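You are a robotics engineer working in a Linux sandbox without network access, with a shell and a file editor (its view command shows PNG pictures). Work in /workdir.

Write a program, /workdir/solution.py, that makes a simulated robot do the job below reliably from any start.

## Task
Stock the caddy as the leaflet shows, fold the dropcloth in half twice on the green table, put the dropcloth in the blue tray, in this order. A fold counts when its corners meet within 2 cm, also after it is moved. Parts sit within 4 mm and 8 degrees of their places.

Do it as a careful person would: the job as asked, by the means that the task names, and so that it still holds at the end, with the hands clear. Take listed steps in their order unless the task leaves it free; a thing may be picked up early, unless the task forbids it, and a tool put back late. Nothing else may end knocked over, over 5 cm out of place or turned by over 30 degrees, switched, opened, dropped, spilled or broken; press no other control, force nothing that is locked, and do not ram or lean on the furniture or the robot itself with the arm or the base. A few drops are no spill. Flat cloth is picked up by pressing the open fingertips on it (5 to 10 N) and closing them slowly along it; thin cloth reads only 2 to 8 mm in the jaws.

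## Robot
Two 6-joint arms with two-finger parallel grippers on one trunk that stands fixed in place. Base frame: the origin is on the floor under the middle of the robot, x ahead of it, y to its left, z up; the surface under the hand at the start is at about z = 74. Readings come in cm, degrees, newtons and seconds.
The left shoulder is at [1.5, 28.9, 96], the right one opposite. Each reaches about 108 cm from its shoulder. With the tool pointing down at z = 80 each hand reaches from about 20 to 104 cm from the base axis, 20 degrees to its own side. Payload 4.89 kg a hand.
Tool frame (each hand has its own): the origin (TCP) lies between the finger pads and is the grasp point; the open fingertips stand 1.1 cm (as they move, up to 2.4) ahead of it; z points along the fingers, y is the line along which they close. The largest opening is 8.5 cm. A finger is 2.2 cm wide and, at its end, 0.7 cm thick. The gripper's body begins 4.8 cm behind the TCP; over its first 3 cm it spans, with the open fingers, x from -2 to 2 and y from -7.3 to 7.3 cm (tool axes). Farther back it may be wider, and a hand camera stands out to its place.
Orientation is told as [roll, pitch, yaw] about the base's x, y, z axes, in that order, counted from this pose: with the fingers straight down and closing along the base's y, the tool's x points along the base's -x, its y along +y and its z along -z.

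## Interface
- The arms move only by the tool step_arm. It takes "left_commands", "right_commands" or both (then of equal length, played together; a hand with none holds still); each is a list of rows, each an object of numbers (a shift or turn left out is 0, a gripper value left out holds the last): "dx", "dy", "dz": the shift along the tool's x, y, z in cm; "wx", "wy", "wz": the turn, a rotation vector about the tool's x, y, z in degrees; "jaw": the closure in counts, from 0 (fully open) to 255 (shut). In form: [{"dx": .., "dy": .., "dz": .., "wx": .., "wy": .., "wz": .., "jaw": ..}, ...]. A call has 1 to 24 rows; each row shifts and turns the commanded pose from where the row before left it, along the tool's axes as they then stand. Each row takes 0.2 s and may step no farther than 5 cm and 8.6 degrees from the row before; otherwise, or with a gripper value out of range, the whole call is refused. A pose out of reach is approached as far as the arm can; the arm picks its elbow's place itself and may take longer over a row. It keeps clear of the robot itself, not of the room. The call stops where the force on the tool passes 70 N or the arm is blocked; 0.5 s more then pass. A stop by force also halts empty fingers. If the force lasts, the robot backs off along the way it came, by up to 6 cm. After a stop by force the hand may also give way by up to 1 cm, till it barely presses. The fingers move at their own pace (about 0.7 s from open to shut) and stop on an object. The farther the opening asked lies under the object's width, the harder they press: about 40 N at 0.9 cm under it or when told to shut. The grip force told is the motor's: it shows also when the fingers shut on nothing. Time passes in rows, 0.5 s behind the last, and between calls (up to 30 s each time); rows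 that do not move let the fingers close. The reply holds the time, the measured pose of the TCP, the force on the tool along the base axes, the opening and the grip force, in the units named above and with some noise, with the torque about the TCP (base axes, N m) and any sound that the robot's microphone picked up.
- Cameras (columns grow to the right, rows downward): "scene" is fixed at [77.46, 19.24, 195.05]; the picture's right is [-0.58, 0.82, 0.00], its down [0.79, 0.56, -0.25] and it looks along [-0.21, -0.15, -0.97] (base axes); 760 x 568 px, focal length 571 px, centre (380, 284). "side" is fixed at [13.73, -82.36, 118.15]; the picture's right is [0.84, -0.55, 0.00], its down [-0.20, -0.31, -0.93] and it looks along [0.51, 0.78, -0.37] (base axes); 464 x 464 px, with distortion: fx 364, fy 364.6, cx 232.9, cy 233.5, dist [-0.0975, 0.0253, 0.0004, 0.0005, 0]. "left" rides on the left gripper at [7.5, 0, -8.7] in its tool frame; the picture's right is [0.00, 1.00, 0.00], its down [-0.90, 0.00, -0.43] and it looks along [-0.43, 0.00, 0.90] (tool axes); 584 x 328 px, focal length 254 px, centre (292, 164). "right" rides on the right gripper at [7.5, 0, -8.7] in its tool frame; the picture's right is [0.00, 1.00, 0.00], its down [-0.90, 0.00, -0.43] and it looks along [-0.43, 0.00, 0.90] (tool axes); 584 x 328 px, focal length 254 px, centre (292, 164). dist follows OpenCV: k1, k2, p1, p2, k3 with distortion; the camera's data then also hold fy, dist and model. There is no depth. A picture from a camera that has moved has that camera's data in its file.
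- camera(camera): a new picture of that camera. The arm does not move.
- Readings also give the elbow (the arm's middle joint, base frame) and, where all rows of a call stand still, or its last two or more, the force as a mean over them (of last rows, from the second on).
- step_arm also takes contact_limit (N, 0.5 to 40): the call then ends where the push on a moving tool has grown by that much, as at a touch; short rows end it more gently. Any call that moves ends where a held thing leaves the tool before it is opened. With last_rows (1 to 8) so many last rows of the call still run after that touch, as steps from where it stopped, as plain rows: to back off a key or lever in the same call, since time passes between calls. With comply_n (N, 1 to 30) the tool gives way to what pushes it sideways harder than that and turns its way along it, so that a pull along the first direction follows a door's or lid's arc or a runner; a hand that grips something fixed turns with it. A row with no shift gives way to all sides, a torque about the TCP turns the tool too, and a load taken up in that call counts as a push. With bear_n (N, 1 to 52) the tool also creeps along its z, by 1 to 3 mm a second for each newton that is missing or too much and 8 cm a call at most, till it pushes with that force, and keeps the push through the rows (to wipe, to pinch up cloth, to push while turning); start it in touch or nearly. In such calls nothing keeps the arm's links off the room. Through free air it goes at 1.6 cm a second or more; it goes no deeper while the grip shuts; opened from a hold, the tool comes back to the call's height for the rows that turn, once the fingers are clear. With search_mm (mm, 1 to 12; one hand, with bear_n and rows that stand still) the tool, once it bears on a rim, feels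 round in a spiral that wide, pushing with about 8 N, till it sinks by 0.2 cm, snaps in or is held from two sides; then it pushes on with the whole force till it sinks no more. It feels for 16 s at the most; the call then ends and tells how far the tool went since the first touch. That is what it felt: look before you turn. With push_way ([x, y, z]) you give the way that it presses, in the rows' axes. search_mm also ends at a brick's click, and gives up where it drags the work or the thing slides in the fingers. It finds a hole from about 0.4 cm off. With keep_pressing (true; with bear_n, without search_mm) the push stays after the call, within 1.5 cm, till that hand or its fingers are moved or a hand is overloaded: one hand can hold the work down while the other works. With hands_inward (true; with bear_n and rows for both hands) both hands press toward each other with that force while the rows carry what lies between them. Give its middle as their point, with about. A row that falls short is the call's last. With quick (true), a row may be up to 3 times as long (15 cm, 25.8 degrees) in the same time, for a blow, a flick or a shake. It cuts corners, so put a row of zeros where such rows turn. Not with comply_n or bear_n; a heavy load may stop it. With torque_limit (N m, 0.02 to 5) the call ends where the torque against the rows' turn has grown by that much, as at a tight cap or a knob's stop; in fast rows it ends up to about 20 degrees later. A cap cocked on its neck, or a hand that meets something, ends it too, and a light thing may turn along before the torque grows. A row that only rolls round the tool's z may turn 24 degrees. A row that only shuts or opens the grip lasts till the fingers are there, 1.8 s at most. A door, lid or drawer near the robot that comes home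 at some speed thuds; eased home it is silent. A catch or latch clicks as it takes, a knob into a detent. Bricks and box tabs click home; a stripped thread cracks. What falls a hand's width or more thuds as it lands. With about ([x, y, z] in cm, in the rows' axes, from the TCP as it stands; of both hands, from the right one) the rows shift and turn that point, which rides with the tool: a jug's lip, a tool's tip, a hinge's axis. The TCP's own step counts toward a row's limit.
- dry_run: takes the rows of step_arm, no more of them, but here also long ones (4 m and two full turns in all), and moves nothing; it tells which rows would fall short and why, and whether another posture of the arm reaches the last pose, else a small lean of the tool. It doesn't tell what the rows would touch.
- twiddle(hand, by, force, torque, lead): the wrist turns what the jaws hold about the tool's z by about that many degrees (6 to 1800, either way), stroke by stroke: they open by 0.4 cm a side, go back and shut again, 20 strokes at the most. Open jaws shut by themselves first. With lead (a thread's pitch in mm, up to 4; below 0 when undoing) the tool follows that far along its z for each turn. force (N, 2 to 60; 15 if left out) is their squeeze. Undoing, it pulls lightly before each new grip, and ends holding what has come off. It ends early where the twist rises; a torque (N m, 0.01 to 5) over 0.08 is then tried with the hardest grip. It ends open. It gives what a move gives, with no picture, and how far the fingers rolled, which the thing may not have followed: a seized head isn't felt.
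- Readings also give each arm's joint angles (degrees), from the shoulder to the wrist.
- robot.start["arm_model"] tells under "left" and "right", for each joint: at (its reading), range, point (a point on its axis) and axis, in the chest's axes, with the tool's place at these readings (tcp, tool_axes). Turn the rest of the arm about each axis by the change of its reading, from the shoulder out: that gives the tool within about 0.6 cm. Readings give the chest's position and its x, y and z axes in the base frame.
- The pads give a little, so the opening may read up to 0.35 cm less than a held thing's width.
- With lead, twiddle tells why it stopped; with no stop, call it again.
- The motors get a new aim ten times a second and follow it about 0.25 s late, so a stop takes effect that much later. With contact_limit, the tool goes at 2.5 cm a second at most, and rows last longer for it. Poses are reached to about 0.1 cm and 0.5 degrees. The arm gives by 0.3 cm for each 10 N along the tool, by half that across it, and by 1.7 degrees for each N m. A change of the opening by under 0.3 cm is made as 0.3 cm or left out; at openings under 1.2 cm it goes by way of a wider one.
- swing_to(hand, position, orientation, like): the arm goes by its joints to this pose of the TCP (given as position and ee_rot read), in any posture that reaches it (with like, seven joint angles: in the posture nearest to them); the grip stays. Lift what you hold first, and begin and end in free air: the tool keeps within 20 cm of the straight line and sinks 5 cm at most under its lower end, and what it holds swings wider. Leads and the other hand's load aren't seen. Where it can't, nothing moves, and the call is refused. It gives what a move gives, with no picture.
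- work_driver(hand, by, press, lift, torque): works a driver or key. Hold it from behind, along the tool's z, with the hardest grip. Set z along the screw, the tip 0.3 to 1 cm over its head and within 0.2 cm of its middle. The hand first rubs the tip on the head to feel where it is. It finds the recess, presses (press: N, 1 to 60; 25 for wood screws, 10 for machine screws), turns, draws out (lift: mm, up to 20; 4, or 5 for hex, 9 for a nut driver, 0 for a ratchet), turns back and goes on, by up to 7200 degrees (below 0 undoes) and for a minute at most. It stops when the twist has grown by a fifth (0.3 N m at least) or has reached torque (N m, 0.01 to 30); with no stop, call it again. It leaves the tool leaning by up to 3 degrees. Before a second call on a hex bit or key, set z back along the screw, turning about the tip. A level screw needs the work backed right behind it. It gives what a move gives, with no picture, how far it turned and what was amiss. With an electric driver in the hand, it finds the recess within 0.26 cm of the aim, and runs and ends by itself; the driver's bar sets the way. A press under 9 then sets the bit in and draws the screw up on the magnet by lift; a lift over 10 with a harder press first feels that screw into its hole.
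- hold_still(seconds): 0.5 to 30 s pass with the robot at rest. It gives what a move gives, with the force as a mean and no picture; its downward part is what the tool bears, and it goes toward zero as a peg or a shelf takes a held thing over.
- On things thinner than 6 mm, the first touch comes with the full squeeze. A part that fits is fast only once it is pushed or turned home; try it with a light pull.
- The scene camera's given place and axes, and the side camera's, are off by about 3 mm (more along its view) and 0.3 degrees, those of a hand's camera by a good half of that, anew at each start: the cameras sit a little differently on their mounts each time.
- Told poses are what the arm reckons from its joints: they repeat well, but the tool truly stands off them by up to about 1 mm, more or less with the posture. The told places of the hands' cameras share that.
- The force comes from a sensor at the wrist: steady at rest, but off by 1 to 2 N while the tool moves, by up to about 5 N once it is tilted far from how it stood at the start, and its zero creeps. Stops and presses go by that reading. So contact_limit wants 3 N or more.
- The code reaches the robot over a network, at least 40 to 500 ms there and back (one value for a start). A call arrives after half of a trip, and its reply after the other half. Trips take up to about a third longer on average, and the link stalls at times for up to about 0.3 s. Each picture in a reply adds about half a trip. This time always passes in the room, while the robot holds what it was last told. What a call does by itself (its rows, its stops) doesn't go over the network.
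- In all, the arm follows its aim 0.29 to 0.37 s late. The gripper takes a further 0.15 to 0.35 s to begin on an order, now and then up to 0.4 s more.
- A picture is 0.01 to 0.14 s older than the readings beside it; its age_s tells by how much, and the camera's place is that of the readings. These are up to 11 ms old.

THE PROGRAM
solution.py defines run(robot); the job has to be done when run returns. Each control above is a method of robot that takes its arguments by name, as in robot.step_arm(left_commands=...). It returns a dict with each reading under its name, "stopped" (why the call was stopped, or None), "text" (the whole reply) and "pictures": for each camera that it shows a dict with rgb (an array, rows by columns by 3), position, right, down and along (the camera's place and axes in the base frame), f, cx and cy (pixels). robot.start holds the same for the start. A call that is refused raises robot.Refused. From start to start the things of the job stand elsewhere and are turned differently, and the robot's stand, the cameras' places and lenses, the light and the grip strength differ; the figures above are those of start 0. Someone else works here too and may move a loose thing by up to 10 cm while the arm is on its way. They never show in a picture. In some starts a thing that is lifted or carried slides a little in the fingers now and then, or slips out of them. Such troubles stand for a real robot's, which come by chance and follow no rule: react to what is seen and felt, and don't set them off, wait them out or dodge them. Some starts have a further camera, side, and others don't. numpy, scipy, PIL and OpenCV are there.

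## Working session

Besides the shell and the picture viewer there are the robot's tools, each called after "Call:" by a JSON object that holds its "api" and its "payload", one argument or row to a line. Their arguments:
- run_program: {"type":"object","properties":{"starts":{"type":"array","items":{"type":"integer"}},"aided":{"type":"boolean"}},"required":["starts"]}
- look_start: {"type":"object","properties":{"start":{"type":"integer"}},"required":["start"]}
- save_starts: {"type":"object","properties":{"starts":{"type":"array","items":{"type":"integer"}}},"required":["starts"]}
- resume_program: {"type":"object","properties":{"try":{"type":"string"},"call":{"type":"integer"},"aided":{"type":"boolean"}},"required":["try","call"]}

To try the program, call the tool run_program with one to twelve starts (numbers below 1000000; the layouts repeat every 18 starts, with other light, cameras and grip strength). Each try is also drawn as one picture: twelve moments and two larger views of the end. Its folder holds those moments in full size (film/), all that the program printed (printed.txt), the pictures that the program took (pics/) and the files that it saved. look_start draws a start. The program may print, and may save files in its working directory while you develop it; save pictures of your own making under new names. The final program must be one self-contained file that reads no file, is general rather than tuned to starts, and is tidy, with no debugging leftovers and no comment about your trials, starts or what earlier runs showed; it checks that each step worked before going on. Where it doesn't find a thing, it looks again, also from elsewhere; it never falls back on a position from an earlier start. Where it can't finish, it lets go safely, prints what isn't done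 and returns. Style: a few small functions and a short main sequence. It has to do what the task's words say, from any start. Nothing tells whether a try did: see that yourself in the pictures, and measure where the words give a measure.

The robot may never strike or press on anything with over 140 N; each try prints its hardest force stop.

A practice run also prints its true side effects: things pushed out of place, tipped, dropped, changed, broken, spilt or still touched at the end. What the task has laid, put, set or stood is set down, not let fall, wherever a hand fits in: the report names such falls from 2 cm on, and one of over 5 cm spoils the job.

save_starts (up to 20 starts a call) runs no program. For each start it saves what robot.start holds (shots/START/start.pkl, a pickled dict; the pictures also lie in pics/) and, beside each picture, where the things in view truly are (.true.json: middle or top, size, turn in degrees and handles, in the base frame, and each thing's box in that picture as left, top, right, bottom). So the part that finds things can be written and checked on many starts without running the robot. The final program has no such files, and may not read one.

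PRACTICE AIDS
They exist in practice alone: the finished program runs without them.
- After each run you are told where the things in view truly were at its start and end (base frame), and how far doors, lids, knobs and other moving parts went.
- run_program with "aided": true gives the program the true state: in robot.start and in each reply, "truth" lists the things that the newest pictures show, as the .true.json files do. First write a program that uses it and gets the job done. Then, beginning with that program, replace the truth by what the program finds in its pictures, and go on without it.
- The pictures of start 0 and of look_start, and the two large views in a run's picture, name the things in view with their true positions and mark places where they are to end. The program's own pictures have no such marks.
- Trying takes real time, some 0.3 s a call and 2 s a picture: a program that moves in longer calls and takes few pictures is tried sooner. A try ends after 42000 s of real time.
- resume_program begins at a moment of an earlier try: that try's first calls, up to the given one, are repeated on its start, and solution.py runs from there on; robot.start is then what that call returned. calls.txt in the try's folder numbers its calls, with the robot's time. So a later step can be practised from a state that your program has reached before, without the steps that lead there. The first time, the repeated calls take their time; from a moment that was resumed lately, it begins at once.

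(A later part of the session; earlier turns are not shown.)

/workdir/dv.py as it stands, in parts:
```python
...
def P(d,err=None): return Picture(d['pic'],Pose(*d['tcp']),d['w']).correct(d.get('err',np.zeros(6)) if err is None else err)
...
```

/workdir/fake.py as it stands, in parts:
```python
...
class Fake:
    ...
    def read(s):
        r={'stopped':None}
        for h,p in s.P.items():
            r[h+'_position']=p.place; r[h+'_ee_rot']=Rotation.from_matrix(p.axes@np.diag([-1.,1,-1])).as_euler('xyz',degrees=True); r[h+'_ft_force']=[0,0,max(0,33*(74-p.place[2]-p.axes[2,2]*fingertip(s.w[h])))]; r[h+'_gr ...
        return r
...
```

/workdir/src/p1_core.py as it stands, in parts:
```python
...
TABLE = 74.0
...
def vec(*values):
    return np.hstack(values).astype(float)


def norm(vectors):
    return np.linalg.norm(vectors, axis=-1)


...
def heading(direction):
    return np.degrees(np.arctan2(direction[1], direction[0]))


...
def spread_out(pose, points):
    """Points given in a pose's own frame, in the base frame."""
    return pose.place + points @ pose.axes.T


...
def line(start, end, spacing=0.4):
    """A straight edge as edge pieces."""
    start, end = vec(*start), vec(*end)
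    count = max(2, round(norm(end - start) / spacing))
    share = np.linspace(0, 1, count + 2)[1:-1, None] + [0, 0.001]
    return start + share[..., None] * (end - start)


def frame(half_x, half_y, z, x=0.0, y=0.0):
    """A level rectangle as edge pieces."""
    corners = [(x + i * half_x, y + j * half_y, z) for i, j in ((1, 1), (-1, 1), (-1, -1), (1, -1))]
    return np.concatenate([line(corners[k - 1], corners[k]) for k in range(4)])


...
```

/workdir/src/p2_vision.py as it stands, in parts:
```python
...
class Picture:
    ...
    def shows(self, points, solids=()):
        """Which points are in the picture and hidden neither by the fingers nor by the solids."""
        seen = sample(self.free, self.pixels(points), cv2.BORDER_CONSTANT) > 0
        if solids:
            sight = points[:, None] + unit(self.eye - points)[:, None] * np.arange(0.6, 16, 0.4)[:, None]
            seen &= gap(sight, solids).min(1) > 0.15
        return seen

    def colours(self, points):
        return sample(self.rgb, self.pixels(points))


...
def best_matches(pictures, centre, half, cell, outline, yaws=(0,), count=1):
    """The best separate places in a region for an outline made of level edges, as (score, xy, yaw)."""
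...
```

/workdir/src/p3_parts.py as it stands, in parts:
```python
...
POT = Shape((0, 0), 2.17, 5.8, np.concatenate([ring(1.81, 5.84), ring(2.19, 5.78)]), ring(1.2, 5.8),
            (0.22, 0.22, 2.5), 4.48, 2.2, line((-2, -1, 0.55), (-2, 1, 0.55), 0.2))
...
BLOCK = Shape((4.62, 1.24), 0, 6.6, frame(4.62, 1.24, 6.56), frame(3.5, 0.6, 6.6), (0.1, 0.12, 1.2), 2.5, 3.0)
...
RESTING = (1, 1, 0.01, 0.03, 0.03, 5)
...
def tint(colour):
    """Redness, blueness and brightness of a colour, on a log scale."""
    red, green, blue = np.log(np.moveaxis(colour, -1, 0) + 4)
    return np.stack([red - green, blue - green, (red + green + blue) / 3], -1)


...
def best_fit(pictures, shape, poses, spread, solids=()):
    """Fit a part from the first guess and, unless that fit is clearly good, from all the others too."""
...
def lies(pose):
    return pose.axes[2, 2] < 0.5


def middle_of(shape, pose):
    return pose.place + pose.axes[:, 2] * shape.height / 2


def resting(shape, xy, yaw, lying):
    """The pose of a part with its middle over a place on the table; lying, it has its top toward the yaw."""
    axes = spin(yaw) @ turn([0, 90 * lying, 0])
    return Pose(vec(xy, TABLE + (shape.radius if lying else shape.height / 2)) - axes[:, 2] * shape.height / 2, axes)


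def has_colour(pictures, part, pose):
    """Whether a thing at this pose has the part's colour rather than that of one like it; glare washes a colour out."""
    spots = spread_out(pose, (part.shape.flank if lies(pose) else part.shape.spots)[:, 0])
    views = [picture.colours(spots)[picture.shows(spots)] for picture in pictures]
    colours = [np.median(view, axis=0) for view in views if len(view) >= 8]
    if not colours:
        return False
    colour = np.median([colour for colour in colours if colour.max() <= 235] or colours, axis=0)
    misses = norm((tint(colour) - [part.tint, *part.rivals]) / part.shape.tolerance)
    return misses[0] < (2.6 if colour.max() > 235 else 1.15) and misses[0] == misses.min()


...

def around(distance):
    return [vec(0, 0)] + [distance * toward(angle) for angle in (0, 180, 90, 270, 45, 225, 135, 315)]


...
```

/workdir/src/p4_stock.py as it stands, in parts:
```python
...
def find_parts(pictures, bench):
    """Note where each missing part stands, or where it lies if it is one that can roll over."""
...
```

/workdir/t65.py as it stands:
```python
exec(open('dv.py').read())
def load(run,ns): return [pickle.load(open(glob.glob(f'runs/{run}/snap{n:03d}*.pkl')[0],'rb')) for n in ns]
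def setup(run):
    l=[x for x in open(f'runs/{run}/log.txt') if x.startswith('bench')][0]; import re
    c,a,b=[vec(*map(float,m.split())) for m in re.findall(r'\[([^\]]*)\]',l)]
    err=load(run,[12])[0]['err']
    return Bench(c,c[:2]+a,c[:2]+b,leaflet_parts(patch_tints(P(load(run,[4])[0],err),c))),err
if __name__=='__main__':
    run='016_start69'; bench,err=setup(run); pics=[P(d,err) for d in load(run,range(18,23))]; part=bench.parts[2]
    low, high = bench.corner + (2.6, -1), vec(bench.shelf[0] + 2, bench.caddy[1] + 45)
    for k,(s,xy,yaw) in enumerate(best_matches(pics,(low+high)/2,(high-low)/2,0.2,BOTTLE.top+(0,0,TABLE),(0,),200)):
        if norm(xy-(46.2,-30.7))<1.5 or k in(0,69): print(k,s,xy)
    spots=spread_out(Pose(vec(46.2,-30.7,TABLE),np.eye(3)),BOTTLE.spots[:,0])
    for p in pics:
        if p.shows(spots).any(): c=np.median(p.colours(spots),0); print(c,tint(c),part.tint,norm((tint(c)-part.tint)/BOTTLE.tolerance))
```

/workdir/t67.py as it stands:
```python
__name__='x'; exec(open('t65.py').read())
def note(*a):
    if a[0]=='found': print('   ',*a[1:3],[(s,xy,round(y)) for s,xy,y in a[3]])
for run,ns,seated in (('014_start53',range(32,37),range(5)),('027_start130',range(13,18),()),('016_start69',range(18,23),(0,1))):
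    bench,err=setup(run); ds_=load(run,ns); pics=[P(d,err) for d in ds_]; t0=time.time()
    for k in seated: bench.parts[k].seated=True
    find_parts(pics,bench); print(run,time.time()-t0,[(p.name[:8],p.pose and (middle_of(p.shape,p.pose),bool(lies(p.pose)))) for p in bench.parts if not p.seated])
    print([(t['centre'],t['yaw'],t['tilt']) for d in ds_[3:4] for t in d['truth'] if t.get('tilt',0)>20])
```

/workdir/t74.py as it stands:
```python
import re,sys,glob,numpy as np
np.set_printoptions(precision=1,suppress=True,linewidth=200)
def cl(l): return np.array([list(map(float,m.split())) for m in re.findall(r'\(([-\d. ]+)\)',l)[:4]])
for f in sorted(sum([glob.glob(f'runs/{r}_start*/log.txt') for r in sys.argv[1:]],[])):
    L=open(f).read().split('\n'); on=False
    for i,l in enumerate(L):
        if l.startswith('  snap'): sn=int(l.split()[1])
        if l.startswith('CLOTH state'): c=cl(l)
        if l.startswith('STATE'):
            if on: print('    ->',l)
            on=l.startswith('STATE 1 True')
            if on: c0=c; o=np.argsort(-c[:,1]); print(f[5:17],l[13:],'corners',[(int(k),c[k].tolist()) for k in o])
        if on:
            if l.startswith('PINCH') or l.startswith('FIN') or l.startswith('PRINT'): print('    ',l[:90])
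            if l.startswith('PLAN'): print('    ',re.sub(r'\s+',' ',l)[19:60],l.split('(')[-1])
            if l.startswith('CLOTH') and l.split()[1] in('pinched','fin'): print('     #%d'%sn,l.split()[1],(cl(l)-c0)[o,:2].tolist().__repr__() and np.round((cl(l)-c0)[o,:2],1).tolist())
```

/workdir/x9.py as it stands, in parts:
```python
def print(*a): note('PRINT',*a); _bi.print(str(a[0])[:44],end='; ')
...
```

View /workdir/v/a.png

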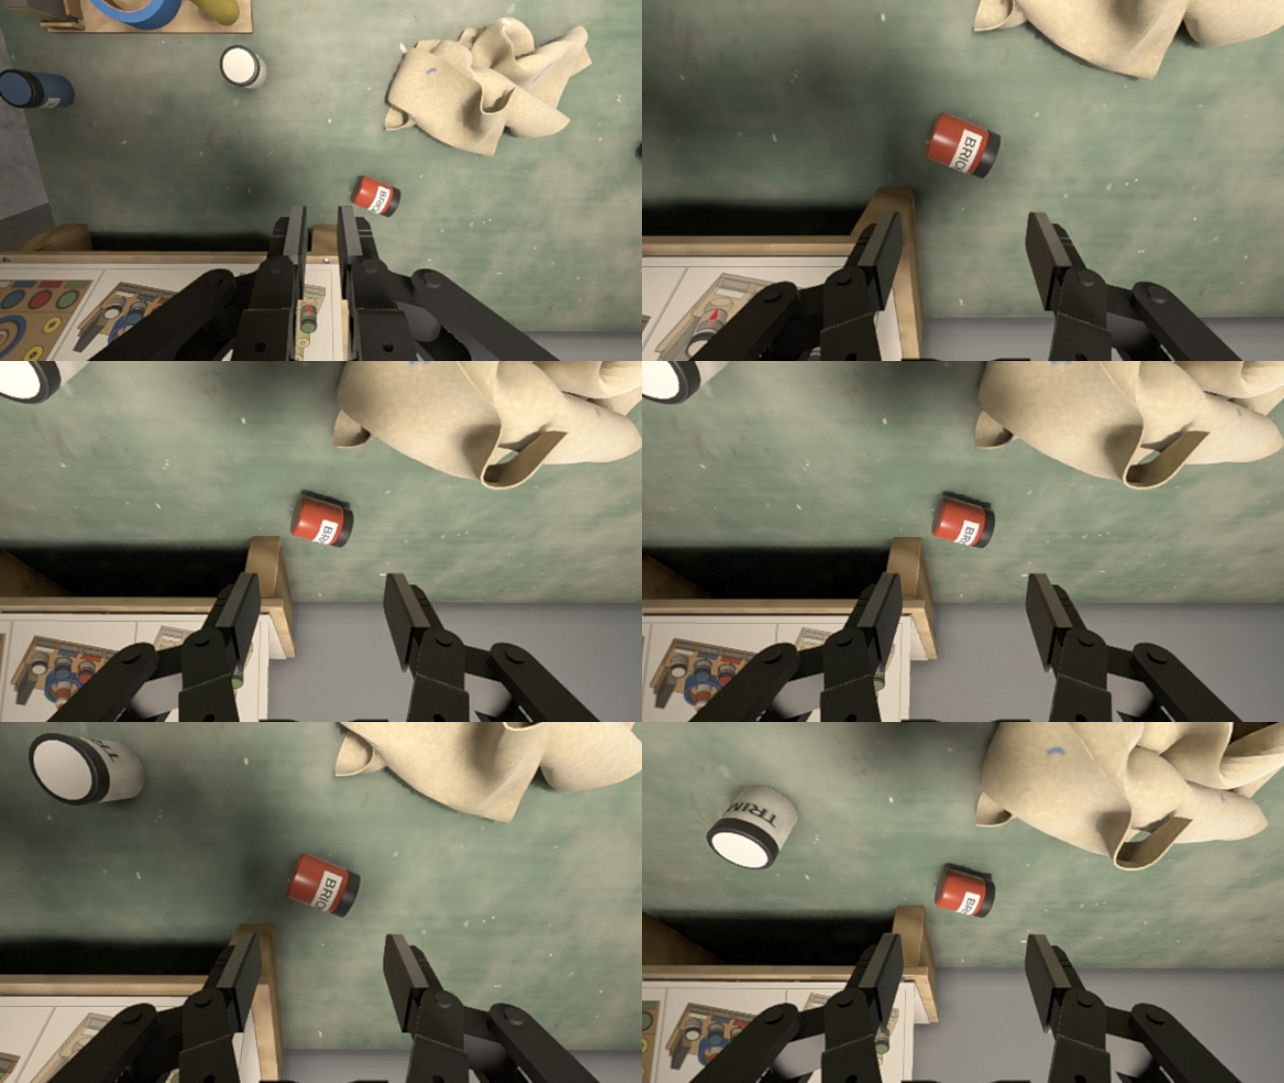

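```bash
cd /workdir && cat > t77.py <<'E'
exec(open('t65.py').read().split("if __name__")[0])
for run,ns in (('036_start152',[38,39,41,42,59,60]),('014_start53',range(32,40))):
  bench,err=setup(run); print([p.tint for p in bench.parts[5:]])
  for d in load(run,ns):
    p=P(d,err)
    for t in d['truth']:
      if t.get('tilt',0)>20 and 'pot' in t['name']:
        yaw=68 if '152' in run else None
        if yaw is None:
            s,xy,yaw=best_matches([p],vec(*t['centre'][:2]),(0.5,0.5),0.1,frame(2.9,2.17,2.17)+(0,0,TABLE),range(-90,90,4),5)[0]
        pose=resting(POT,vec(*t['centre'][:2]),yaw,True); out=[]
        for z in (0.55,1.2,3,5.2):
            sp=spread_out(pose,line((-2,-1,z),(-2,1,z),0.2)[:,0])
            if p.shows(sp).all(): c=np.median(p.colours(sp),0); out.append((c.round(),tint(c)))
        print(t['name'][:5],yaw,*[x for o in out for x in o])
E
python3 t77.py
```

```text
[array([-0.08, -0.39,  4.96], dtype=float32), array([ 0.74, -0.22,  4.64], dtype=float32), array([-0.15,  0.16,  4.64], dtype=float32), array([ 0.08, -0.13,  5.11], dtype=float32)]
brick 68 [76. 70. 64.] [ 0.07 -0.09  4.3 ]
brick 68 [208.  79.  54.] [ 0.93 -0.35  4.61] [209.  76.  51.] [ 0.98 -0.38  4.58] [225. 219. 211.] [ 0.03 -0.04  5.4 ] [57. 51. 46.] [ 0.11 -0.08  4.01]
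brick 68 [140.  60.  45.] [ 0.81 -0.26  4.34] [146.  63.  48.] [ 0.81 -0.25  4.39] [159. 147. 130.] [ 0.08 -0.12  5.  ] [60. 56. 51.] [ 0.07 -0.08  4.08]
brick 68 [209.  79.  55.] [ 0.94 -0.33  4.62] [210.  79.  54.] [ 0.95 -0.35  4.61] [195. 190. 181.] [ 0.03 -0.05  5.26] [62. 57. 53.] [ 0.07 -0.07  4.11]
brick 68 [111.  50.  39.] [ 0.75 -0.24  4.16] [111.  49.  36.] [ 0.77 -0.27  4.14] [114. 105.  90.] [ 0.08 -0.14  4.67] [41. 38. 34.] [ 0.06 -0.1   3.73]
brick 68 [203.  79.  56.] [ 0.92 -0.32  4.61] [206.  78.  54.] [ 0.94 -0.34  4.61] [195. 187. 174.] [ 0.04 -0.07  5.24] [58. 53. 49.] [ 0.08 -0.07  4.05]
[array([-0.08, -0.32,  5.18], dtype=float32), array([ 0.71, -0.18,  4.85], dtype=float32), array([-0.16,  0.21,  4.85], dtype=float32), array([ 0.06, -0.08,  5.26], dtype=float32)]
sage  54 [199. 195. 188.] [ 0.02 -0.04  5.29]
sage  -42 [ 94. 106.  68.] [-0.12 -0.42  4.52] [127. 131. 100.] [-0.04 -0.26  4.81] [211. 202. 183.] [ 0.04 -0.09  5.31] [105. 112.  94.] [-0.07 -0.17  4.68]
sage  54 [114. 130.  83.] [-0.13 -0.43  4.71] [115. 130.  83.] [-0.12 -0.43  4.72] [155. 148. 136.] [ 0.05 -0.08  5.01] [49. 46. 44.] [ 0.07 -0.04  3.92]
sage  50 [146. 162. 109.] [-0.1  -0.38  4.95] [153. 165. 116.] [-0.08 -0.34  4.99] [176. 172. 162.] [ 0.03 -0.05  5.16] [92. 86. 82.] [ 0.06 -0.05  4.5 ]
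sage  54 [168. 180. 131.] [-0.07 -0.31  5.09] [170. 184. 132.] [-0.08 -0.33  5.1 ] [197. 193. 186.] [ 0.02 -0.04  5.28] [100.  93.  90.] [ 0.06 -0.04  4.59]
sage  54 [184. 178. 172.] [ 0.03 -0.03  5.2 ]
sage  -42 [ 97. 109.  70.] [-0.12 -0.42  4.55] [130. 134. 102.] [-0.03 -0.26  4.83] [222. 212. 196.] [ 0.04 -0.08  5.36] [108. 115.  97.] [-0.06 -0.17  4.71]
sage  54 [105. 119.  75.] [-0.12 -0.44  4.62] [104. 119.  76.] [-0.13 -0.44  4.63] [145. 136. 126.] [ 0.06 -0.08  4.94] [44. 42. 40.] [ 0.04 -0.06  3.83]
```

```bash
cd /workdir && python3 - <<'E'
s=open('/workdir/src/p3_parts.py').read()
old=s[s.index('def has_colour'):s.index('def around')]
new='''def colour_miss(pictures, part, pose):
    """Under 1 if a thing at this pose has the part's colour rather than that of one like it; glare washes a colour out."""
    spots = spread_out(pose, (part.shape.flank if lies(pose) else part.shape.spots)[:, 0])
    views = [picture.colours(spots)[picture.shows(spots)] for picture in pictures]
    colours = [np.median(view, axis=0) for view in views if len(view) >= 8]
    if not colours:
        return 9
    colour = np.median([colour for colour in colours if colour.max() <= 235] or colours, axis=0)
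    misses = norm((tint(colour) - [part.tint, *part.rivals]) / part.shape.tolerance)
    return misses[0] / (2.6 if colour.max() > 235 else 1.15 + 0.6 * lies(pose)) if misses[0] == misses.min() else 9


def find_resting(pictures, part, lying, centre, half, cell):
    """Poses at which such a part stands, or else lies on its side, in a region; the best come first."""
    shape, found = part.shape, []
    edges = frame(shape.height / 2, shape.radius, shape.radius) if lying else shape.top
    yaws = range(-90, 90, 4) if lying or shape is BLOCK else (0,)
    for score, xy, yaw in best_matches(pictures, centre, half, cell, edges + (0, 0, TABLE), yaws, 100):
        for flip in (0, 180) if lying else (0,):
            poses = [resting(shape, xy + shift, yaw + flip, lying) for shift in around(0.45)]
            if score > 0.2 and len(found) < 16 and colour_miss(pictures, part, poses[0]) < 1:
                pose, quality = best_fit(pictures, shape, poses, RESTING)
                pose = resting(shape, middle_of(shape, pose)[:2], heading(pose.axes[:, 1]) - 90, lying)
                found.append((score + quality - (0.3 * colour_miss(pictures, part, pose) if lying else 0), pose))
    note("found", part.name, lying, [(round(score, 2), middle_of(shape, pose)[:2], heading(pose.axes[:, 1]) - 90) for score, pose in found[:3]])
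    return [pose for score, pose in sorted(found, key=lambda entry: -entry[0]) if score > (0.8 if lying else 1)]


'''
open('/workdir/src/p3_parts.py','w').write(s.replace(old,new))
E
grep -n has_colour src/*.py
cat > t78.py <<'E'
__name__='x'; exec(open('t65.py').read())
def note(*a):
    if a[0]=='found' and a[2]: print('   ',*a[1:3],[(float(s),xy,round(y)) for s,xy,y in a[3]])
run='036_start152'; bench,err=setup(run)
for k in range(6): bench.parts[k].seated=True
find_parts([P(d,err) for d in load(run,range(36,41))],bench); print([(p.name[:8],p.pose and (middle_of(p.shape,p.pose),bool(lies(p.pose)))) for p in bench.parts if not p.seated])
for d in load(run,(41,42,56,59,60)): find_resting([P(d,err)],bench.parts[6],True,vec(79.6,-3.4),(1.5,1.5),0.1)
E
python3 t78.py & python3 t67.py > /tmp/b.txt; wait; grep -v False /tmp/b.txt | cut -c1-250;  grep -v "^   " /tmp/b.txt | cut -c1-300; python3 t74.py 036; python3 t73.py 036 | cut -c1-200
```

```text
    sample pot True [(1.02, array([79.65, -3.44]), 68), (0.96, array([79.61, -3.58]), 67), (-1.46, array([79.73, -3.36]), -111)]
[('sample p', (array([79.65, -3.44, 76.17]), True)), ('sample p', (array([ 65.41, -47.14,  76.9 ]), False)), ('sample p', (array([ 62.72, -20.68,  76.9 ]), False))]
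    sample pot True [(0.82, array([79.68, -4.18]), -23)]
    sample pot True [(0.65, array([78.21, -3.37]), -11)]
    sample pot True [(0.66, array([78.27, -3.25]), -13)]
    sample pot True [(0.74, array([79.7 , -3.93]), -21)]
    sample pot True [(0.61, array([78.21, -3.21]), -15)]
    sample pot True [(np.float64(0.76), array([ 39.61, -36.25]), -181), (np.float64(0.58), array([ 40.11, -40.83]), -89), (np.float64(0.52), array([ 40.17, -41.5 ]), 86)]
[([60.9, -28.8, 76.2], -39.0, 89)]
    roller sleeve True [(np.float64(1.14), array([ 42.84, -38.71]), 0), (np.float64(1.14), array([ 42.82, -38.72]), -180), (np.float64(1.17), array([ 70.09, -28.77]), 28)]
[([70.0, -28.7, 75.7], 118.0, 90)]
[]
014_start53 31.561975240707397 [('sample p', (array([ 60.91, -28.74,  76.17]), True)), ('sample p', (array([ 58.92, -16.2 ,  76.9 ]), False)), ('sample p', (array([ 58.04, -46.98,  76.9 ]), False)), ('sample p', (array([63.43, -6.31, 76.9 ]), False))]
[([60.9, -28.8, 76.2], -39.0, 89)]
027_start130 63.620097637176514 [('sanding ', (array([ 72.82, -36.32,  77.3 ]), False)), ('tape rol', (array([69.43, -6.05, 75.8 ]), False)), ('filler b', (array([ 71.44, -24.04,  79.  ]), False)), ('roller s', (array([ 53.35, -18.77,  79.  ]), False)), ('roller s', (array([ 70.09, -28.77,  75.75]),
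[([70.0, -28.7, 75.7], 118.0, 90)]
016_start69 37.39719557762146 [('filler b', (array([ 46.15, -30.77,  79.  ]), False)), ('roller s', (array([ 69.55, -44.4 ,  79.  ]), False)), ('roller s', (array([ 61.62, -52.3 ,  79.  ]), False)), ('sample p', (array([ 53.42, -52.05,  76.9 ]), False)), ('sample p', (array([ 43.64, -21.24,  76.9 ])
[]
036_start150 ERR1 0.67 corners [(0, [46.0, 25.5, 74.2]), (1, [46.2, 25.0, 74.6]), (2, [45.7, -9.8, 74.3]), (3, [45.7, -10.0, 74.1])]
     ([74.12 7.25] [52.69 7.56]) 0 21.83 ([32. 90.00 90.00)
     #93 pinched [[1.3, -0.2], [1.2, -0.1], [1.2, 0.2], [1.3, 0.2]]
     PINCH ((l [69.12  7.33] -0.83 0.68 7.60)) False 
     #94 fin [[5.2, -3.3], [5.2, -3.2], [4.8, 3.7], [4.8, 3.7]]
     #95 fin [[4.3, -5.1], [4.3, -5.0], [4.2, 4.9], [4.2, 4.9]]
     FIN 0.68 0.65 
    -> STATE 2 True ERR2 1.36
036_start151 ERR1 0.96 corners [(2, [37.9, 24.2, 74.7]), (3, [37.6, 23.9, 74.2]), (1, [38.5, -10.6, 74.3]), (0, [38.0, -11.4, 74.1])]
     ([66.18 6.67] [44.55 6.45]) 0 22.03 ([19. 90.00 90.00)
     #114 pinched [[1.3, -0.2], [1.3, -0.1], [1.3, 0.1], [1.3, 0.1]]
     PINCH ((l [61.18  6.62] 0.59 0.56 5.00)) False 
     #115 fin [[5.3, -3.0], [5.4, -3.0], [5.5, 2.9], [5.5, 2.9]]
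     #116 fin [[4.3, -4.8], [4.5, -4.7], [4.3, 5.2], [4.2, 5.3]]
     FIN 0.52 0.43 
    -> STATE 2 True ERR2 1.28
036_start153 ERR1 0.81 corners [(2, [40.8, 18.6, 74.3]), (3, [40.8, 18.1, 74.1]), (1, [41.1, -16.5, 74.4]), (0, [41.2, -17.3, 74.3])]
     ([69.09 0.75] [47.62 0.7 ]) 0 21.87 ([27. 90.00 90.00)
     #135 pinched [[1.3, -0.1], [1.3, -0.2], [1.4, 0.1], [1.5, 0.1]]
     PINCH ((l [64.09  0.74] 0.12 0.44 24.70)) False 
     #136 fin [[5.2, -3.1], [5.2, -3.1], [5.5, 3.0], [5.5, 2.9]]
     #137 fin [[4.3, -5.2], [4.5, -4.7], [4.2, 6.1], [4.6, 4.9]]
     FIN 0.44 0.44 
    -> STATE 2 True ERR2 1.80
036_start154 ERR1 0.88 corners [(0, [46.0, 16.8, 74.5]), (1, [45.7, 16.0, 74.3]), (3, [45.7, -18.7, 74.3]), (2, [45.7, -19.3, 74.1])]
     ([73.94 -1.75] [52.31 -1.37]) 0 22.04 ([3 90.00 90.00)
     #111 pinched [[1.3, -0.3], [1.3, -0.3], [1.4, 0.1], [1.4, 0.1]]
     PINCH ((l [68.95 -1.66] -1.00 0.43 20.90)) False 
     #112 fin [[5.4, -3.5], [5.4, -3.4], [5.5, 3.1], [5.4, 3.1]]
     #113 fin [[5.5, -3.5], [5.6, -3.4], [5.1, 4.1], [5.5, 3.5]]
     FIN 0.43 0.28 
    -> STATE 2 True ERR2 4.01
036_start156 ERR1 0.58 corners [(0, [45.7, 11.5, 74.4]), (1, [45.8, 11.2, 74.1]), (3, [45.6, -23.9, 74.5]), (2, [45.9, -24.2, 74.1])]
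     ([74.14 -6.68] [52.47 -6.47]) 0 22.07 ([3 90.00 90.00)
     #80 pinched [[1.3, -0.2], [1.3, -0.2], [1.1, 0.0], [1.1, 0.0]]
     PINCH ((l [69.14 -6.63] -0.55 0.56 2.50)) False 
     #81 fin [[5.1, -3.3], [5.2, -3.2], [5.2, 2.7], [5.2, 2.6]]
     #82 fin [[4.2, -5.2], [4.2, -5.1], [4.1, 5.1], [4.0, 4.9]]
     FIN 0.56 0.52 
    -> STATE 2 True ERR2 1.12
036_start157 ERR1 0.46 corners [(0, [37.6, 10.5, 74.1]), (1, [37.7, 10.4, 74.4]), (2, [37.8, -24.6, 74.3]), (3, [37.7, -25.0, 74.1])]
     ([66.04 -6.99] [44.48 -7.13]) 0 21.96 ([1 -90.00 90.00)
     #73 pinched [[1.7, 0.0], [1.6, 0.0], [1.3, 0.2], [1.4, 0.2]]
     PINCH ((l [61.04 -7.02] -179.63 0.20 25.20)) False 
     #74 fin [[5.5, -2.1], [5.6, -2.3], [5.5, 2.7], [5.3, 2.6]]
     #75 fin [[4.1, -4.8], [4.2, -5.2], [4.3, 5.0], [4.1, 4.9]]
     FIN 0.20 0.43 
    -> STATE 2 True ERR2 1.32
036_start157 ERR1 1.01 corners [(2, [37.7, 10.5, 74.1]), (3, [37.7, 9.9, 74.3]), (1, [37.7, -25.1, 74.1]), (0, [38.7, -25.2, 74.2])]
     ([66.12 -7.46] [44.48 -7.46]) 0 22.04 ([1 -90.00 90.00)
     #112 pinched [[1.8, -0.1], [2.0, -0.1], [1.0, 0.2], [1.1, 0.3]]
     PINCH ((l [61.12 -7.46] -180.00 0.20 25.00)) False 
     #113 fin [[6.7, -1.7], [7.0, -1.7], [5.2, 2.7], [5.3, 2.7]]
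     PRINT dropcloth: the cloth has slipped out of the fingers
    -> STATE 1 False ERR1 10.75
036_start157 ERR1 0.24 corners [(2, [37.8, 10.9, 74.5]), (3, [37.7, 10.8, 74.7]), (1, [37.9, -24.5, 74.1]), (0, [37.9, -24.5, 74.3])]
     ([66.19 -6.57] [44.64 -6.76]) 0 21.94 ([1 -90.00 90.00)
     #144 pinched [[1.6, -0.1], [1.5, -0.1], [1.3, 0.1], [1.3, 0.1]]
     PINCH ((l [61.19 -6.61] -179.49 0.55 3.00)) False 
     #145 fin [[5.7, -2.6], [5.7, -2.6], [5.2, 2.9], [5.1, 3.0]]
     #146 fin [[4.3, -5.5], [3.9, -6.8], [4.4, 4.5], [4.4, 4.6]]
     FIN 0.55 0.82 
    -> STATE 2 True ERR2 1.58
036_start158 ERR1 0.41 corners [(3, [40.7, 25.9, 74.3]), (2, [40.9, 25.6, 74.1]), (1, [40.8, -9.5, 74.1]), (0, [40.7, -9.8, 74.3])]
     ([69.02 7.92] [47.6 7.93]) 0 21.82 ([27.6 90.00 90.00)
     #109 pinched [[1.4, -0.1], [1.4, -0.2], [1.3, 0.2], [1.3, 0.2]]
     PINCH ((l [64.02  7.92] -0.02 0.66 5.30)) False 
     #110 fin [[5.3, -3.2], [5.3, -3.2], [5.1, 3.4], [5.1, 3.5]]
     #111 fin [[4.5, -6.1], [4.6, -5.7], [3.5, 7.0], [3.3, 7.0]]
     FIN 0.66 0.59 
    -> STATE 2 False ERR2 2.86
036_start160 ERR1 0.75 corners [(3, [38.9, 21.2, 74.1]), (2, [38.2, 21.0, 74.3]), (1, [37.8, -14.1, 74.1]), (0, [38.4, -14.3, 74.1])]
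     ([66.81 3.02] [45.06 3.27]) 0 22.15 ([22. 90.00 90.00)
     #82 pinched [[1.3, -0.1], [1.4, -0.1], [1.4, -0.1], [1.3, 0.0]]
     PINCH ((l [61.81  3.08] -0.65 0.60 4.00)) False 
     #83 fin [[5.3, -3.2], [5.5, -3.3], [5.5, 2.9], [5.4, 2.9]]
     PRINT dropcloth: the cloth has slipped out of the fingers
    -> STATE 1 False ERR1 2.13
036_start161 ERR1 2.44 corners [(1, [38.3, 25.1, 74.2]), (0, [38.4, 24.4, 74.3]), (2, [38.3, -10.2, 74.1]), (3, [40.6, -11.0, 74.2])]
     ([66.49 8.26] [44.9 7.38]) 0 22.02 ([22.5 90.00 90.00)
     #91 pinched [[1.4, -0.1], [1.4, -0.2], [1.3, 0.2], [1.3, 0.4]]
     PINCH ((l [61.5   8.06] 2.33 0.28 41.70)) False 
     #92 fin [[5.1, -3.5], [5.2, -3.5], [5.4, 3.4], [5.3, 3.4]]
     PRINT dropcloth: the cloth has slipped out of the fingers
    -> STATE 1 False ERR1 2.33
036159 # 66 l 24.46 in 1.42  near moved 3.0 0.7 far -1.8 -0.4  dist after 21.5 |  -3.8 BAD
036151 #110 r 24.49 in 1.58  near moved 2.0 0.1 far -2.3 -0.4  dist after 22.5 |  -0.5 
036158 #139 r 24.63 in 1.50  near moved 3.6 -0.6 far -1.5 -0.1  dist after 21.1 |  -3.4 BAD
036161 # 65 l 24.69 in 1.64  near moved 3.1 0.7 far -1.5 -0.3  dist after 21.6 |  -3.6 BAD
036154 #107 r 24.80 in 1.78  near moved 1.8 0.0 far -1.3 -1.8  dist after 23.0 |   0.0 
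036153 # 88 l 24.85 in 1.61  near moved 3.0 0.3 far -1.5 -0.3  dist after 21.8 |  -3.5 BAD
036161 # 87 r 24.85 in 2.06  near moved 2.0 -0.2 far -3.2 -0.9  dist after 22.8 |  -2.3 BAD
036151 # 79 l 24.86 in 1.83  near moved 2.1 -1.1 far -1.6 -0.3  dist after 22.8 |  -0.5 
036157 #108 r 24.89 in 1.95  near moved 2.0 -0.3 far -2.9 0.2  dist after 22.9 |  -1.0 
036157 #140 l 24.92 in 2.40  near moved 2.0 0.2 far -2.6 0.5  dist after 22.9 |   0.1 
036154 # 65 l 24.92 in 1.91  near moved 1.4 -1.6 far -2.7 0.3  dist after 23.5 |   0.0 
036154 # 65 r 24.94 in 2.18  near moved 3.2 -1.5 far -2.9 -0.1  dist after 21.7 |  -2.5 BAD
036157 #108 l 24.96 in 2.63  near moved 2.0 0.0 far -2.7 0.1  dist after 23.0 |   0.0 
036153 #131 r 24.97 in 1.82  near moved 1.9 -0.0 far -2.4 0.2  dist after 23.0 |   0.1 
036151 # 79 r 24.97 in 2.25  near moved 3.3 -1.0 far -1.8 -0.3  dist after 21.7 |  -1.8 BAD
036154 #107 l 24.97 in 2.00  near moved 1.9 0.1 far -2.9 0.6  dist after 23.0 |  -0.3 
036156 # 76 r 24.98 in 1.54  near moved 1.9 -0.1 far -2.9 -0.5  dist after 23.1 |   0.3 
036159 # 66 r 24.99 in 2.57  near moved 1.7 0.8 far -2.6 -0.4  dist after 23.3 |  -0.1 
036153 # 88 r 25.00 in 2.15  near moved 1.8 0.6 far -2.9 -0.3  dist after 23.2 |  -0.2 
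036157 #140 r 25.01 in 2.14  near moved 2.0 -0.0 far -2.9 -0.2  dist after 23.0 |   0.0 
036161 # 87 l 25.01 in 2.20  near moved 2.1 -0.2 far -3.1 -1.0  dist after 22.9 |  -0.1 
036160 # 78 l 25.02 in 2.16  near moved 1.9 0.1 far -2.0 0.2  dist after 23.1 |   0.7 
036157 # 69 r 25.03 in 1.95  near moved 1.9 -0.1 far -2.6 0.1  dist after 23.1 |  -0.1 
036151 #110 l 25.04 in 2.25  near moved 1.9 0.1 far -2.7 0.3  dist after 23.1 |  -0.3 
036158 #105 r 25.05 in 1.75  near moved 1.9 -0.1 far -2.7 0.0  dist after 23.2 |   0.1 
036157 # 69 l 25.05 in 2.31  near moved 2.0 0.1 far -2.8 0.1  dist after 23.1 |  -0.1 
036161 # 65 r 25.06 in 2.47  near moved 2.2 0.6 far -2.9 -0.1  dist after 22.9 |   0.1 
036153 #131 l 25.12 in 2.03  near moved 2.2 0.1 far -2.9 0.2  dist after 23.0 |   0.0 
036158 #105 l 25.19 in 2.42  near moved 2.1 -0.2 far -2.5 0.3  dist after 23.1 |   0.2 
036158 #139 l 25.26 in 2.66  near moved 2.1 -0.6 far -0.4 -0.0  dist after 23.2 |   0.6 
036150 # 89 l 25.28 in 1.97  near moved 2.1 -0.0 far -2.6 0.6  dist after 23.2 |  -0.2 
036160 # 78 r 25.38 in 2.29  near moved 2.0 -0.2 far -2.7 0.0  dist after 23.3 |   0.6 
036150 # 89 r 25.39 in 2.02  near moved 2.2 -0.1 far -2.7 0.3  dist after 23.2 |   0.0 
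036156 # 76 l 25.41 in 1.71  near moved 2.2 0.2 far -2.5 -0.5  dist after 23.2 |   0.1 
```

```bash
cd /workdir && python3 - <<'E'
s=open('/workdir/src/p3_parts.py').read()
s=s.replace("""        for flip in (0, 180) if lying else (0,):
            poses = [resting(shape, xy + shift, yaw + flip, lying) for shift in around(0.45)]
            if score > 0.2 and len(found) < 16 and colour_miss(pictures, part, poses[0]) < 1:
""","""        for flip in range(0, 360, 90 if shape is POT else 180) if lying else (0,):
            poses = [resting(shape, xy + shift, yaw + flip, lying) for shift in around(0.45)]
            if score > 0.2 and len(found) < 16 and colour_miss(pictures, part, poses[0]) < 1:
""")
open('/workdir/src/p3_parts.py','w').write(s)
E
python3 t78.py; grep -n "def best_matches" -A32 src/p2_vision.py
```

```text
    sample pot True [(1.02, array([79.65, -3.44]), 68), (0.96, array([79.61, -3.58]), 67), (-1.46, array([79.73, -3.36]), -111)]
[('sample p', (array([79.65, -3.44, 76.17]), True)), ('sample p', (array([ 65.41, -47.14,  76.9 ]), False)), ('sample p', (array([ 62.72, -20.68,  76.9 ]), False))]
    sample pot True [(0.82, array([79.68, -4.18]), -23), (-1.33, array([79.76, -3.41]), -112), (-1.52, array([79.76, -3.41]), -112)]
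    sample pot True [(0.65, array([78.21, -3.37]), -11), (0.81, array([79.61, -3.34]), 72)]
    sample pot True [(0.66, array([78.27, -3.25]), -13), (0.82, array([79.58, -3.34]), 72), (0.49, array([79.65, -3.08]), -262)]
    sample pot True [(0.74, array([79.7 , -3.93]), -21), (-1.48, array([79.87, -3.35]), -110), (-1.64, array([79.89, -3.33]), -109)]
    sample pot True [(0.61, array([78.21, -3.21]), -15), (0.76, array([79.56, -3.35]), 71)]
91:def best_matches(pictures, centre, half, cell, outline, yaws=(0,), count=1):
92-    """The best separate places in a region for an outline made of level edges, as (score, xy, yaw)."""
93-    grid = level_grid(centre, np.add(half, norm(outline[..., :2]).max()), 0, cell)
94-    levels = np.round(outline[:, 0, 2] * 2)
95-    sums = sum(match_level(pictures, grid + vec(0, 0, part[:, 0, 2].mean()), part, yaws)
96-               for part in (outline[levels == level] for level in set(levels)))
97-    scores = sums[:, 0] / sums[:, 1]
98-    score = np.where((np.abs(grid[..., :2] - centre) <= half).all(-1), scores.max(0), -1)
99-    matches = []
100-    for _ in range(count):
101-        peak = np.unravel_index(score.argmax(), score.shape)
102-        matches.append((score[peak], grid[peak][:2], yaws[scores.argmax(0)[peak]]))
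103-        score[norm(grid - grid[peak]) < 1.5] = -1
104-    return matches
105-
106-
107-def nearest_edges(picture, edges, reach):
108-    """For each edge piece: the colour edge across it in the picture, its normal and its weight."""
109-    pixels = picture.pixels(edges)
110-    along = unit(pixels[:, 1] - pixels[:, 0])
111-    normal = along @ [[0, 1], [-1, 0]]
112-    steps = np.arange(-reach - 1.5, reach + 1.6, 0.5)
113-    strip = normal[:, None, None] * steps[:, None, None] + along[:, None, None] * vec(-2, -1, 0, 1, 2)[:, None]
114-    profile = sample(picture.rgb, pixels[:, :1, None] + strip).mean(2)
115-    slope, steps = norm(profile[:, 4:] - profile[:, :-4]), steps[2:-2]
116-    before, middle, after = slope[:, :-2], slope[:, 1:-1], slope[:, 2:]
117-    peaks = middle * (middle >= np.maximum(before, after)) * np.exp(-(steps[1:-1] / reach) ** 2)
118-    best = np.arange(len(edges)), peaks.argmax(1)
119-    offset = steps[1:-1][best[1]] + 0.25 * ((after - before) / (2 * middle - before - after + 1e-6))[best].clip(-1, 1)
120-    weight = (peaks[best] > 0) * middle[best] ** 2 / (middle[best] ** 2 + 8 ** 2)
121-    return pixels[:, 0] + normal * offset[:, None], normal, weight
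122-
123-
```

```bash
cd /workdir && grep -n -B14 -A12 "fell short" runs/036_start150/log.txt | cut -c1-260; grep -n "^tray" runs/036_start150/log.txt
```

```text
341-  > lead r 4 [81.86, -14.27, 83.47] [0.0, 0.1, -0.1] F [-0.5, 4.0, -0.3] w 0.25 29.0 t 436.9 3013 
342-RELEASE ((r [ 81.97 -14.05] 7.00 0.25))
343-  > let_go_of_cloth r 1 [81.9, -14.41, 83.47] [0.0, 0.1, -0.1] F [0.2, 0.6, -0.1] w 3.25 0.1 t 438.4 3040 
344-  > let_go_of_cloth r 8 [81.92, -14.36, 100.15] [0.0, 0.1, -0.1] F [0.6, 0.1, -0.4] w 4.56 0.0 t 440.8 3080 
345-  unreachable ((r ([ 65.83   2.48 117.56])))
346-  > look_down r 8 [58.07, 2.64, 118.5] [-0.1, 4.8, -0.1] F [0.8, 0.3, 0.4] w 1.55 0.1 t 443.2 3121 
347-  snap 62 look_down r
348-  > look_down r 3 [46.79, 2.65, 117.52] [-0.1, 14.6, -0.2] F [0.8, 0.4, 0.0] w 1.55 0.1 t 444.7 3147 
349-  snap 63 look_down r
350-CLOTH seen ((81.80 28.70 79.40) (89.10 -15.70 74.30) (54.20 -17.00 74.50) (55.50 33.80 74.10)) 0.86 82.20 sides [45.28 34.92 50.82 27.31] diag [53.61 59.83]
351-sheet 1412.40 False (([ 54.06 -17.26] 0.13) ([55.67 33.79] 0.13)) False
352-edge? [55.67 33.79] 0.13 26.90 26.31 17.89 0.98
353-PLAN hanging_plans ([81.97 28.15] [57.43 30.18]) 0 25.60 ([ 44.56  24.75 126.47] [ 44.56  -0.85 126.47]) ([ 44.56  24.75 126.47] [ 44.56  -0.85 126.47]) (30.00 90.00)
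354-  > hover r 14 [57.76, 30.69, 78.83] [1.6, -0.4, -0.6] F [1.3, 5.2, 19.2] w 5.61 6.8 t 448.9 3226 
355:PRINT dropcloth: a move fell short
356-  > put_down r 1 [57.64, 30.3, 77.71] [0.3, -0.2, -0.6] F [0.3, 2.1, 4.4] w 3.81 2.7 t 452.1 3283 
357-  > park r 5 [57.68, 30.68, 91.18] [-0.1, 0.0, -0.6] F [0.5, 0.0, -0.5] w 3.25 0.0 t 453.9 3316 
358:INSIST put_down a move fell short
359-  > put_down r 1 [57.69, 30.67, 91.17] [-0.2, 0.0, -0.6] F [0.5, 0.1, -0.5] w 3.25 0.0 t 454.8 3332 
360-  > park r 1 [57.71, 30.67, 92.48] [-0.2, 0.0, -0.6] F [0.6, 0.1, -0.2] w 3.25 0.1 t 455.8 3350 
361-  > park r 18 [41.65, -42.48, 111.9] [0.0, -0.1, -0.1] F [0.5, 0.7, 0.0] w 3.25 0.1 t 460.3 3428 
362-  > put_down l 24 [60.02, 10.64, 127.3] [0.4, 0.6, -24.0] F [0.1, 0.5, -0.7] w 0.25 29.0 t 465.9 3517 
363-  > put_down l 22 [78.22, 7.39, 80.71] [-0.1, -0.4, -0.1] F [-0.4, 0.3, -0.4] w 0.25 29.2 t 471.0 3598 
364-RELEASE ((l [78.24  7.39] 4.24 0.25))
365-  > let_go_of_cloth l 1 [78.21, 7.38, 80.7] [-0.1, -0.4, 0.4] F [-0.4, -0.1, -0.7] w 3.25 0.0 t 472.5 3616 
366-  > let_go_of_cloth l 8 [78.2, 7.36, 97.34] [0.0, -0.1, 0.4] F [0.1, -0.2, -1.4] w 4.53 0.1 t 474.9 3633 
367-  > look_down l 10 [68.69, 22.53, 113.55] [-0.3, 15.0, 0.2] F [-1.1, -0.6, -1.1] w 1.52 0.1 t 477.8 3644 
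368-  > look_down r 10 [68.85, -7.48, 113.54] [-0.1, 14.8, 0.0] F [0.1, 0.7, 0.3] w 1.52 0.1 t 477.8 3644 
369-  snap 64 look_down l
370-  snap 65 look_down r
248:tray ([72.86 48.29] 5.92 [14.82 10.88] 2 74.00 78.00 0)
687:tray ([71.51 46.04] 11.05 [14.78 10.85] 2 74.00 78.00 0)
```

```bash
cd /workdir && python3 - <<'E'
import glob,pickle
for s in range(150,162):
    last=None; out=[]
    for f in sorted(glob.glob(f'runs/036_start{s}/snap*.pkl')):
        d=pickle.load(open(f,'rb'))
        for t in d['truth'] or []:
            if 'tray' in t['name']:
                k=(*t['centre'][:2],t['yaw'])
                if k!=last: out.append((f.split('snap')[1][:3],k))
                last=k
    print(s,out)
E
sed -n '296,341p' runs/036_start150/log.txt | cut -c1-200
```

```text
PLAN spreading_plans ([44.55 36.72] [ 44.54 -13.01]) 0 49.74 ([ 32.82  35.62 113.57] [ 32.56 -14.05 113.47]) ([81.97 35.69 83.47] [ 81.97 -14.05  83.47]) (0.00 0.00)
  > lead l 4 [32.77, 35.63, 113.54] [1.6, 6.1, 0.1] F [-0.5, -2.8, -0.2] w 0.19 28.9 t 384.5 2263 
  > lead r 4 [32.62, -14.09, 113.62] [0.0, 0.4, 0.3] F [0.6, 3.0, 0.1] w 0.25 29.0 t 384.5 2263 
 
  > lead l 24 [73.12, 35.71, 86.37] [0.0, 0.7, -0.1] F [-0.6, -2.7, -0.6] w 0.19 28.5 t 390.0 2361 
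  > lead r 24 [73.08, -14.06, 86.2] [0.0, 0.5, 0.3] F [0.0, 2.9, -0.1] w 0.25 28.8 t 390.0 2361 
  > lead l 4 [81.91, 35.77, 83.56] [-0.1, 0.0, 0.0] F [0.6, -2.4, -1.0] w 0.19 28.2 t 391.5 2389 
  > lead r 4 [81.87, -13.99, 83.37] [0.0, 0.4, 0.4] F [0.3, 2.8, 0.0] w 0.25 28.7 t 391.5 2389 
RELEASE ((l [81.97 35.69] 7.00 0.19))
  > let_go_of_cloth l 1 [81.9, 35.77, 83.44] [-0.1, 0.0, 0.0] F [0.5, 0.0, -0.6] w 3.19 0.0 t 393.1 2415 
  > let_go_of_cloth l 8 [81.92, 35.73, 100.15] [-0.1, 0.0, 0.0] F [0.0, -0.2, -1.0] w 4.5 0.1 t 395.4 2454 
  > look_down l 8 [65.76, 12.57, 117.56] [0.0, 14.8, 0.0] F [-0.5, 0.1, -0.4] w 1.49 0.1 t 397.8 2494 
  snap 59 look_down l
  > look_down l 5 [46.83, 12.57, 117.53] [-0.1, 14.9, 0.0] F [0.0, -0.1, -1.5] w 1.49 0.2 t 399.7 2523 
  snap 60 look_down l
CLOTH seen ((57.00 16.90 74.10) (81.80 -14.50 79.80) (61.40 6.30 74.70) (81.00 36.10 76.00)) 0.55 83.40 sides [40.42 29.58 35.69 30.79] diag [11.49 50.75]
sheet 735.19 False (([57.29 16.89] 0.22)) False
edge? [61.86  5.94] 2.92 28.36 20.11 17.90 0.98
edge? [57.29 16.89] 0.22 39.58 24.69 10.59 1.00
PLAN hanging_plans ([ 81.97 -14.05] [61.37 16.55]) 0 37.55 ([ 44.56  -6.82 118.47] [ 44.56  30.72 118.47]) ([ 44.56  -6.82 118.47] [ 44.56  30.72 118.47]) (0.00 -150.00)
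  > hover l 18 [61.39, 16.64, 77.58] [-0.2, -0.1, -94.6] F [0.4, 0.8, -0.4] w 5.49 0.1 t 404.5 2583 
 
  > press_on l 5 [61.37, 16.66, 76.15] [-0.2, -0.1, -94.6] F [-0.3, 0.8, 2.7] w 5.52 0.6 t 406.2 2605 
  > play l 3 [61.38, 16.66, 76.14] [-0.2, -0.1, -94.6] F [-0.7, 0.8, 5.4] w 5.52 1.2 t 407.5 2621 
  > play l 13 [61.38, 16.61, 76.57] [0.0, 0.0, -94.6] F [0.2, -0.9, 3.3] w 0.43 3.5 t 417.4 2749 
  > pinch_up l 3 [61.34, 16.66, 78.84] [-0.2, 0.1, -94.5] F [0.3, 0.5, -0.6] w 0.25 29.1 t 419.4 2776 
PINCH ((l [61.37 16.55] -94.77 0.25 29.10)) False 
  > lead r 20 [44.58, -6.85, 118.46] [-0.1, 0.2, 0.2] F [0.5, 0.3, -0.6] w 0.25 29.1 t 424.2 2840 
  > lead l 20 [44.57, 30.8, 118.45] [0.2, -0.1, -150.0] F [0.6, 0.2, -0.7] w 0.25 29.1 t 424.2 2840 
 
  > pull_taut l 24 [44.67, 33.2, 118.46] [0.3, -0.2, -149.9] F [0.1, -3.7, -0.2] w 0.25 28.7 t 427.0 2877 stopped in row 11 (right hand): the force on the tool changed by as much as was asked; the com
  > pull_taut r 24 [44.62, -9.19, 118.46] [0.0, 0.2, 0.4] F [0.2, 3.3, -0.3] w 0.25 29.0 t 427.0 2877 stopped in row 11 (right hand): the force on the tool changed by as much as was asked; the command
TAUT 42.37 3.50
  > pull_taut l 1 [44.62, 33.08, 118.44] [0.3, -0.2, -149.9] F [0.2, -2.0, -0.2] w 0.25 29.2 t 427.9 2889 
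  > pull_taut r 1 [44.61, -9.12, 118.48] [0.0, 0.1, 0.3] F [0.2, 2.2, -0.3] w 0.25 28.7 t 427.9 2889 
  snap 61 peek l
CLOTH taut ((44.60 33.50 114.50) (44.60 -9.60 114.90) (38.30 -12.60 88.00) (50.00 36.80 85.80)) 0.15 118.80 sides [43.1  27.79 50.81 29.39] diag [53.55 55.04]
EASED 42.19 2.10 
PLAN spreading_plans ([44.67 33.09] [44.61 -9.1 ]) 0 42.19 ([ 32.56  28.14 113.47] [ 32.56 -14.05 113.47]) ([81.97 28.15 83.47] [ 81.97 -14.05  83.47]) (-150.00 0.00)
  > lead l 4 [32.43, 28.22, 113.41] [-0.2, 0.0, -150.1] F [0.5, -2.5, -1.3] w 0.25 28.8 t 429.8 2914 
  > lead r 4 [32.48, -14.03, 113.5] [0.0, 0.1, -0.2] F [0.7, 3.1, -0.4] w 0.25 29.2 t 429.8 2914 
 
  > lead l 24 [73.0, 28.11, 86.25] [-0.2, -0.1, -150.2] F [0.5, -2.5, -0.2] w 0.25 28.9 t 435.4 2987 
  > lead r 24 [73.07, -14.24, 86.3] [0.0, 0.1, -0.1] F [-0.5, 3.2, -0.3] w 0.25 29.6 t 435.4 2987 
  > lead l 4 [81.77, 28.16, 83.41] [-0.2, -0.1, -150.2] F [0.2, -3.8, -0.7] w 0.25 28.9 t 436.9 3013 
  > lead r 4 [81.86, -14.27, 83.47] [0.0, 0.1, -0.1] F [-0.5, 4.0, -0.3] w 0.25 29.0 t 436.9 3013 Traceback (most recent call last):
  File "<stdin>", line 8, in <module>
KeyError: 'centre'
```

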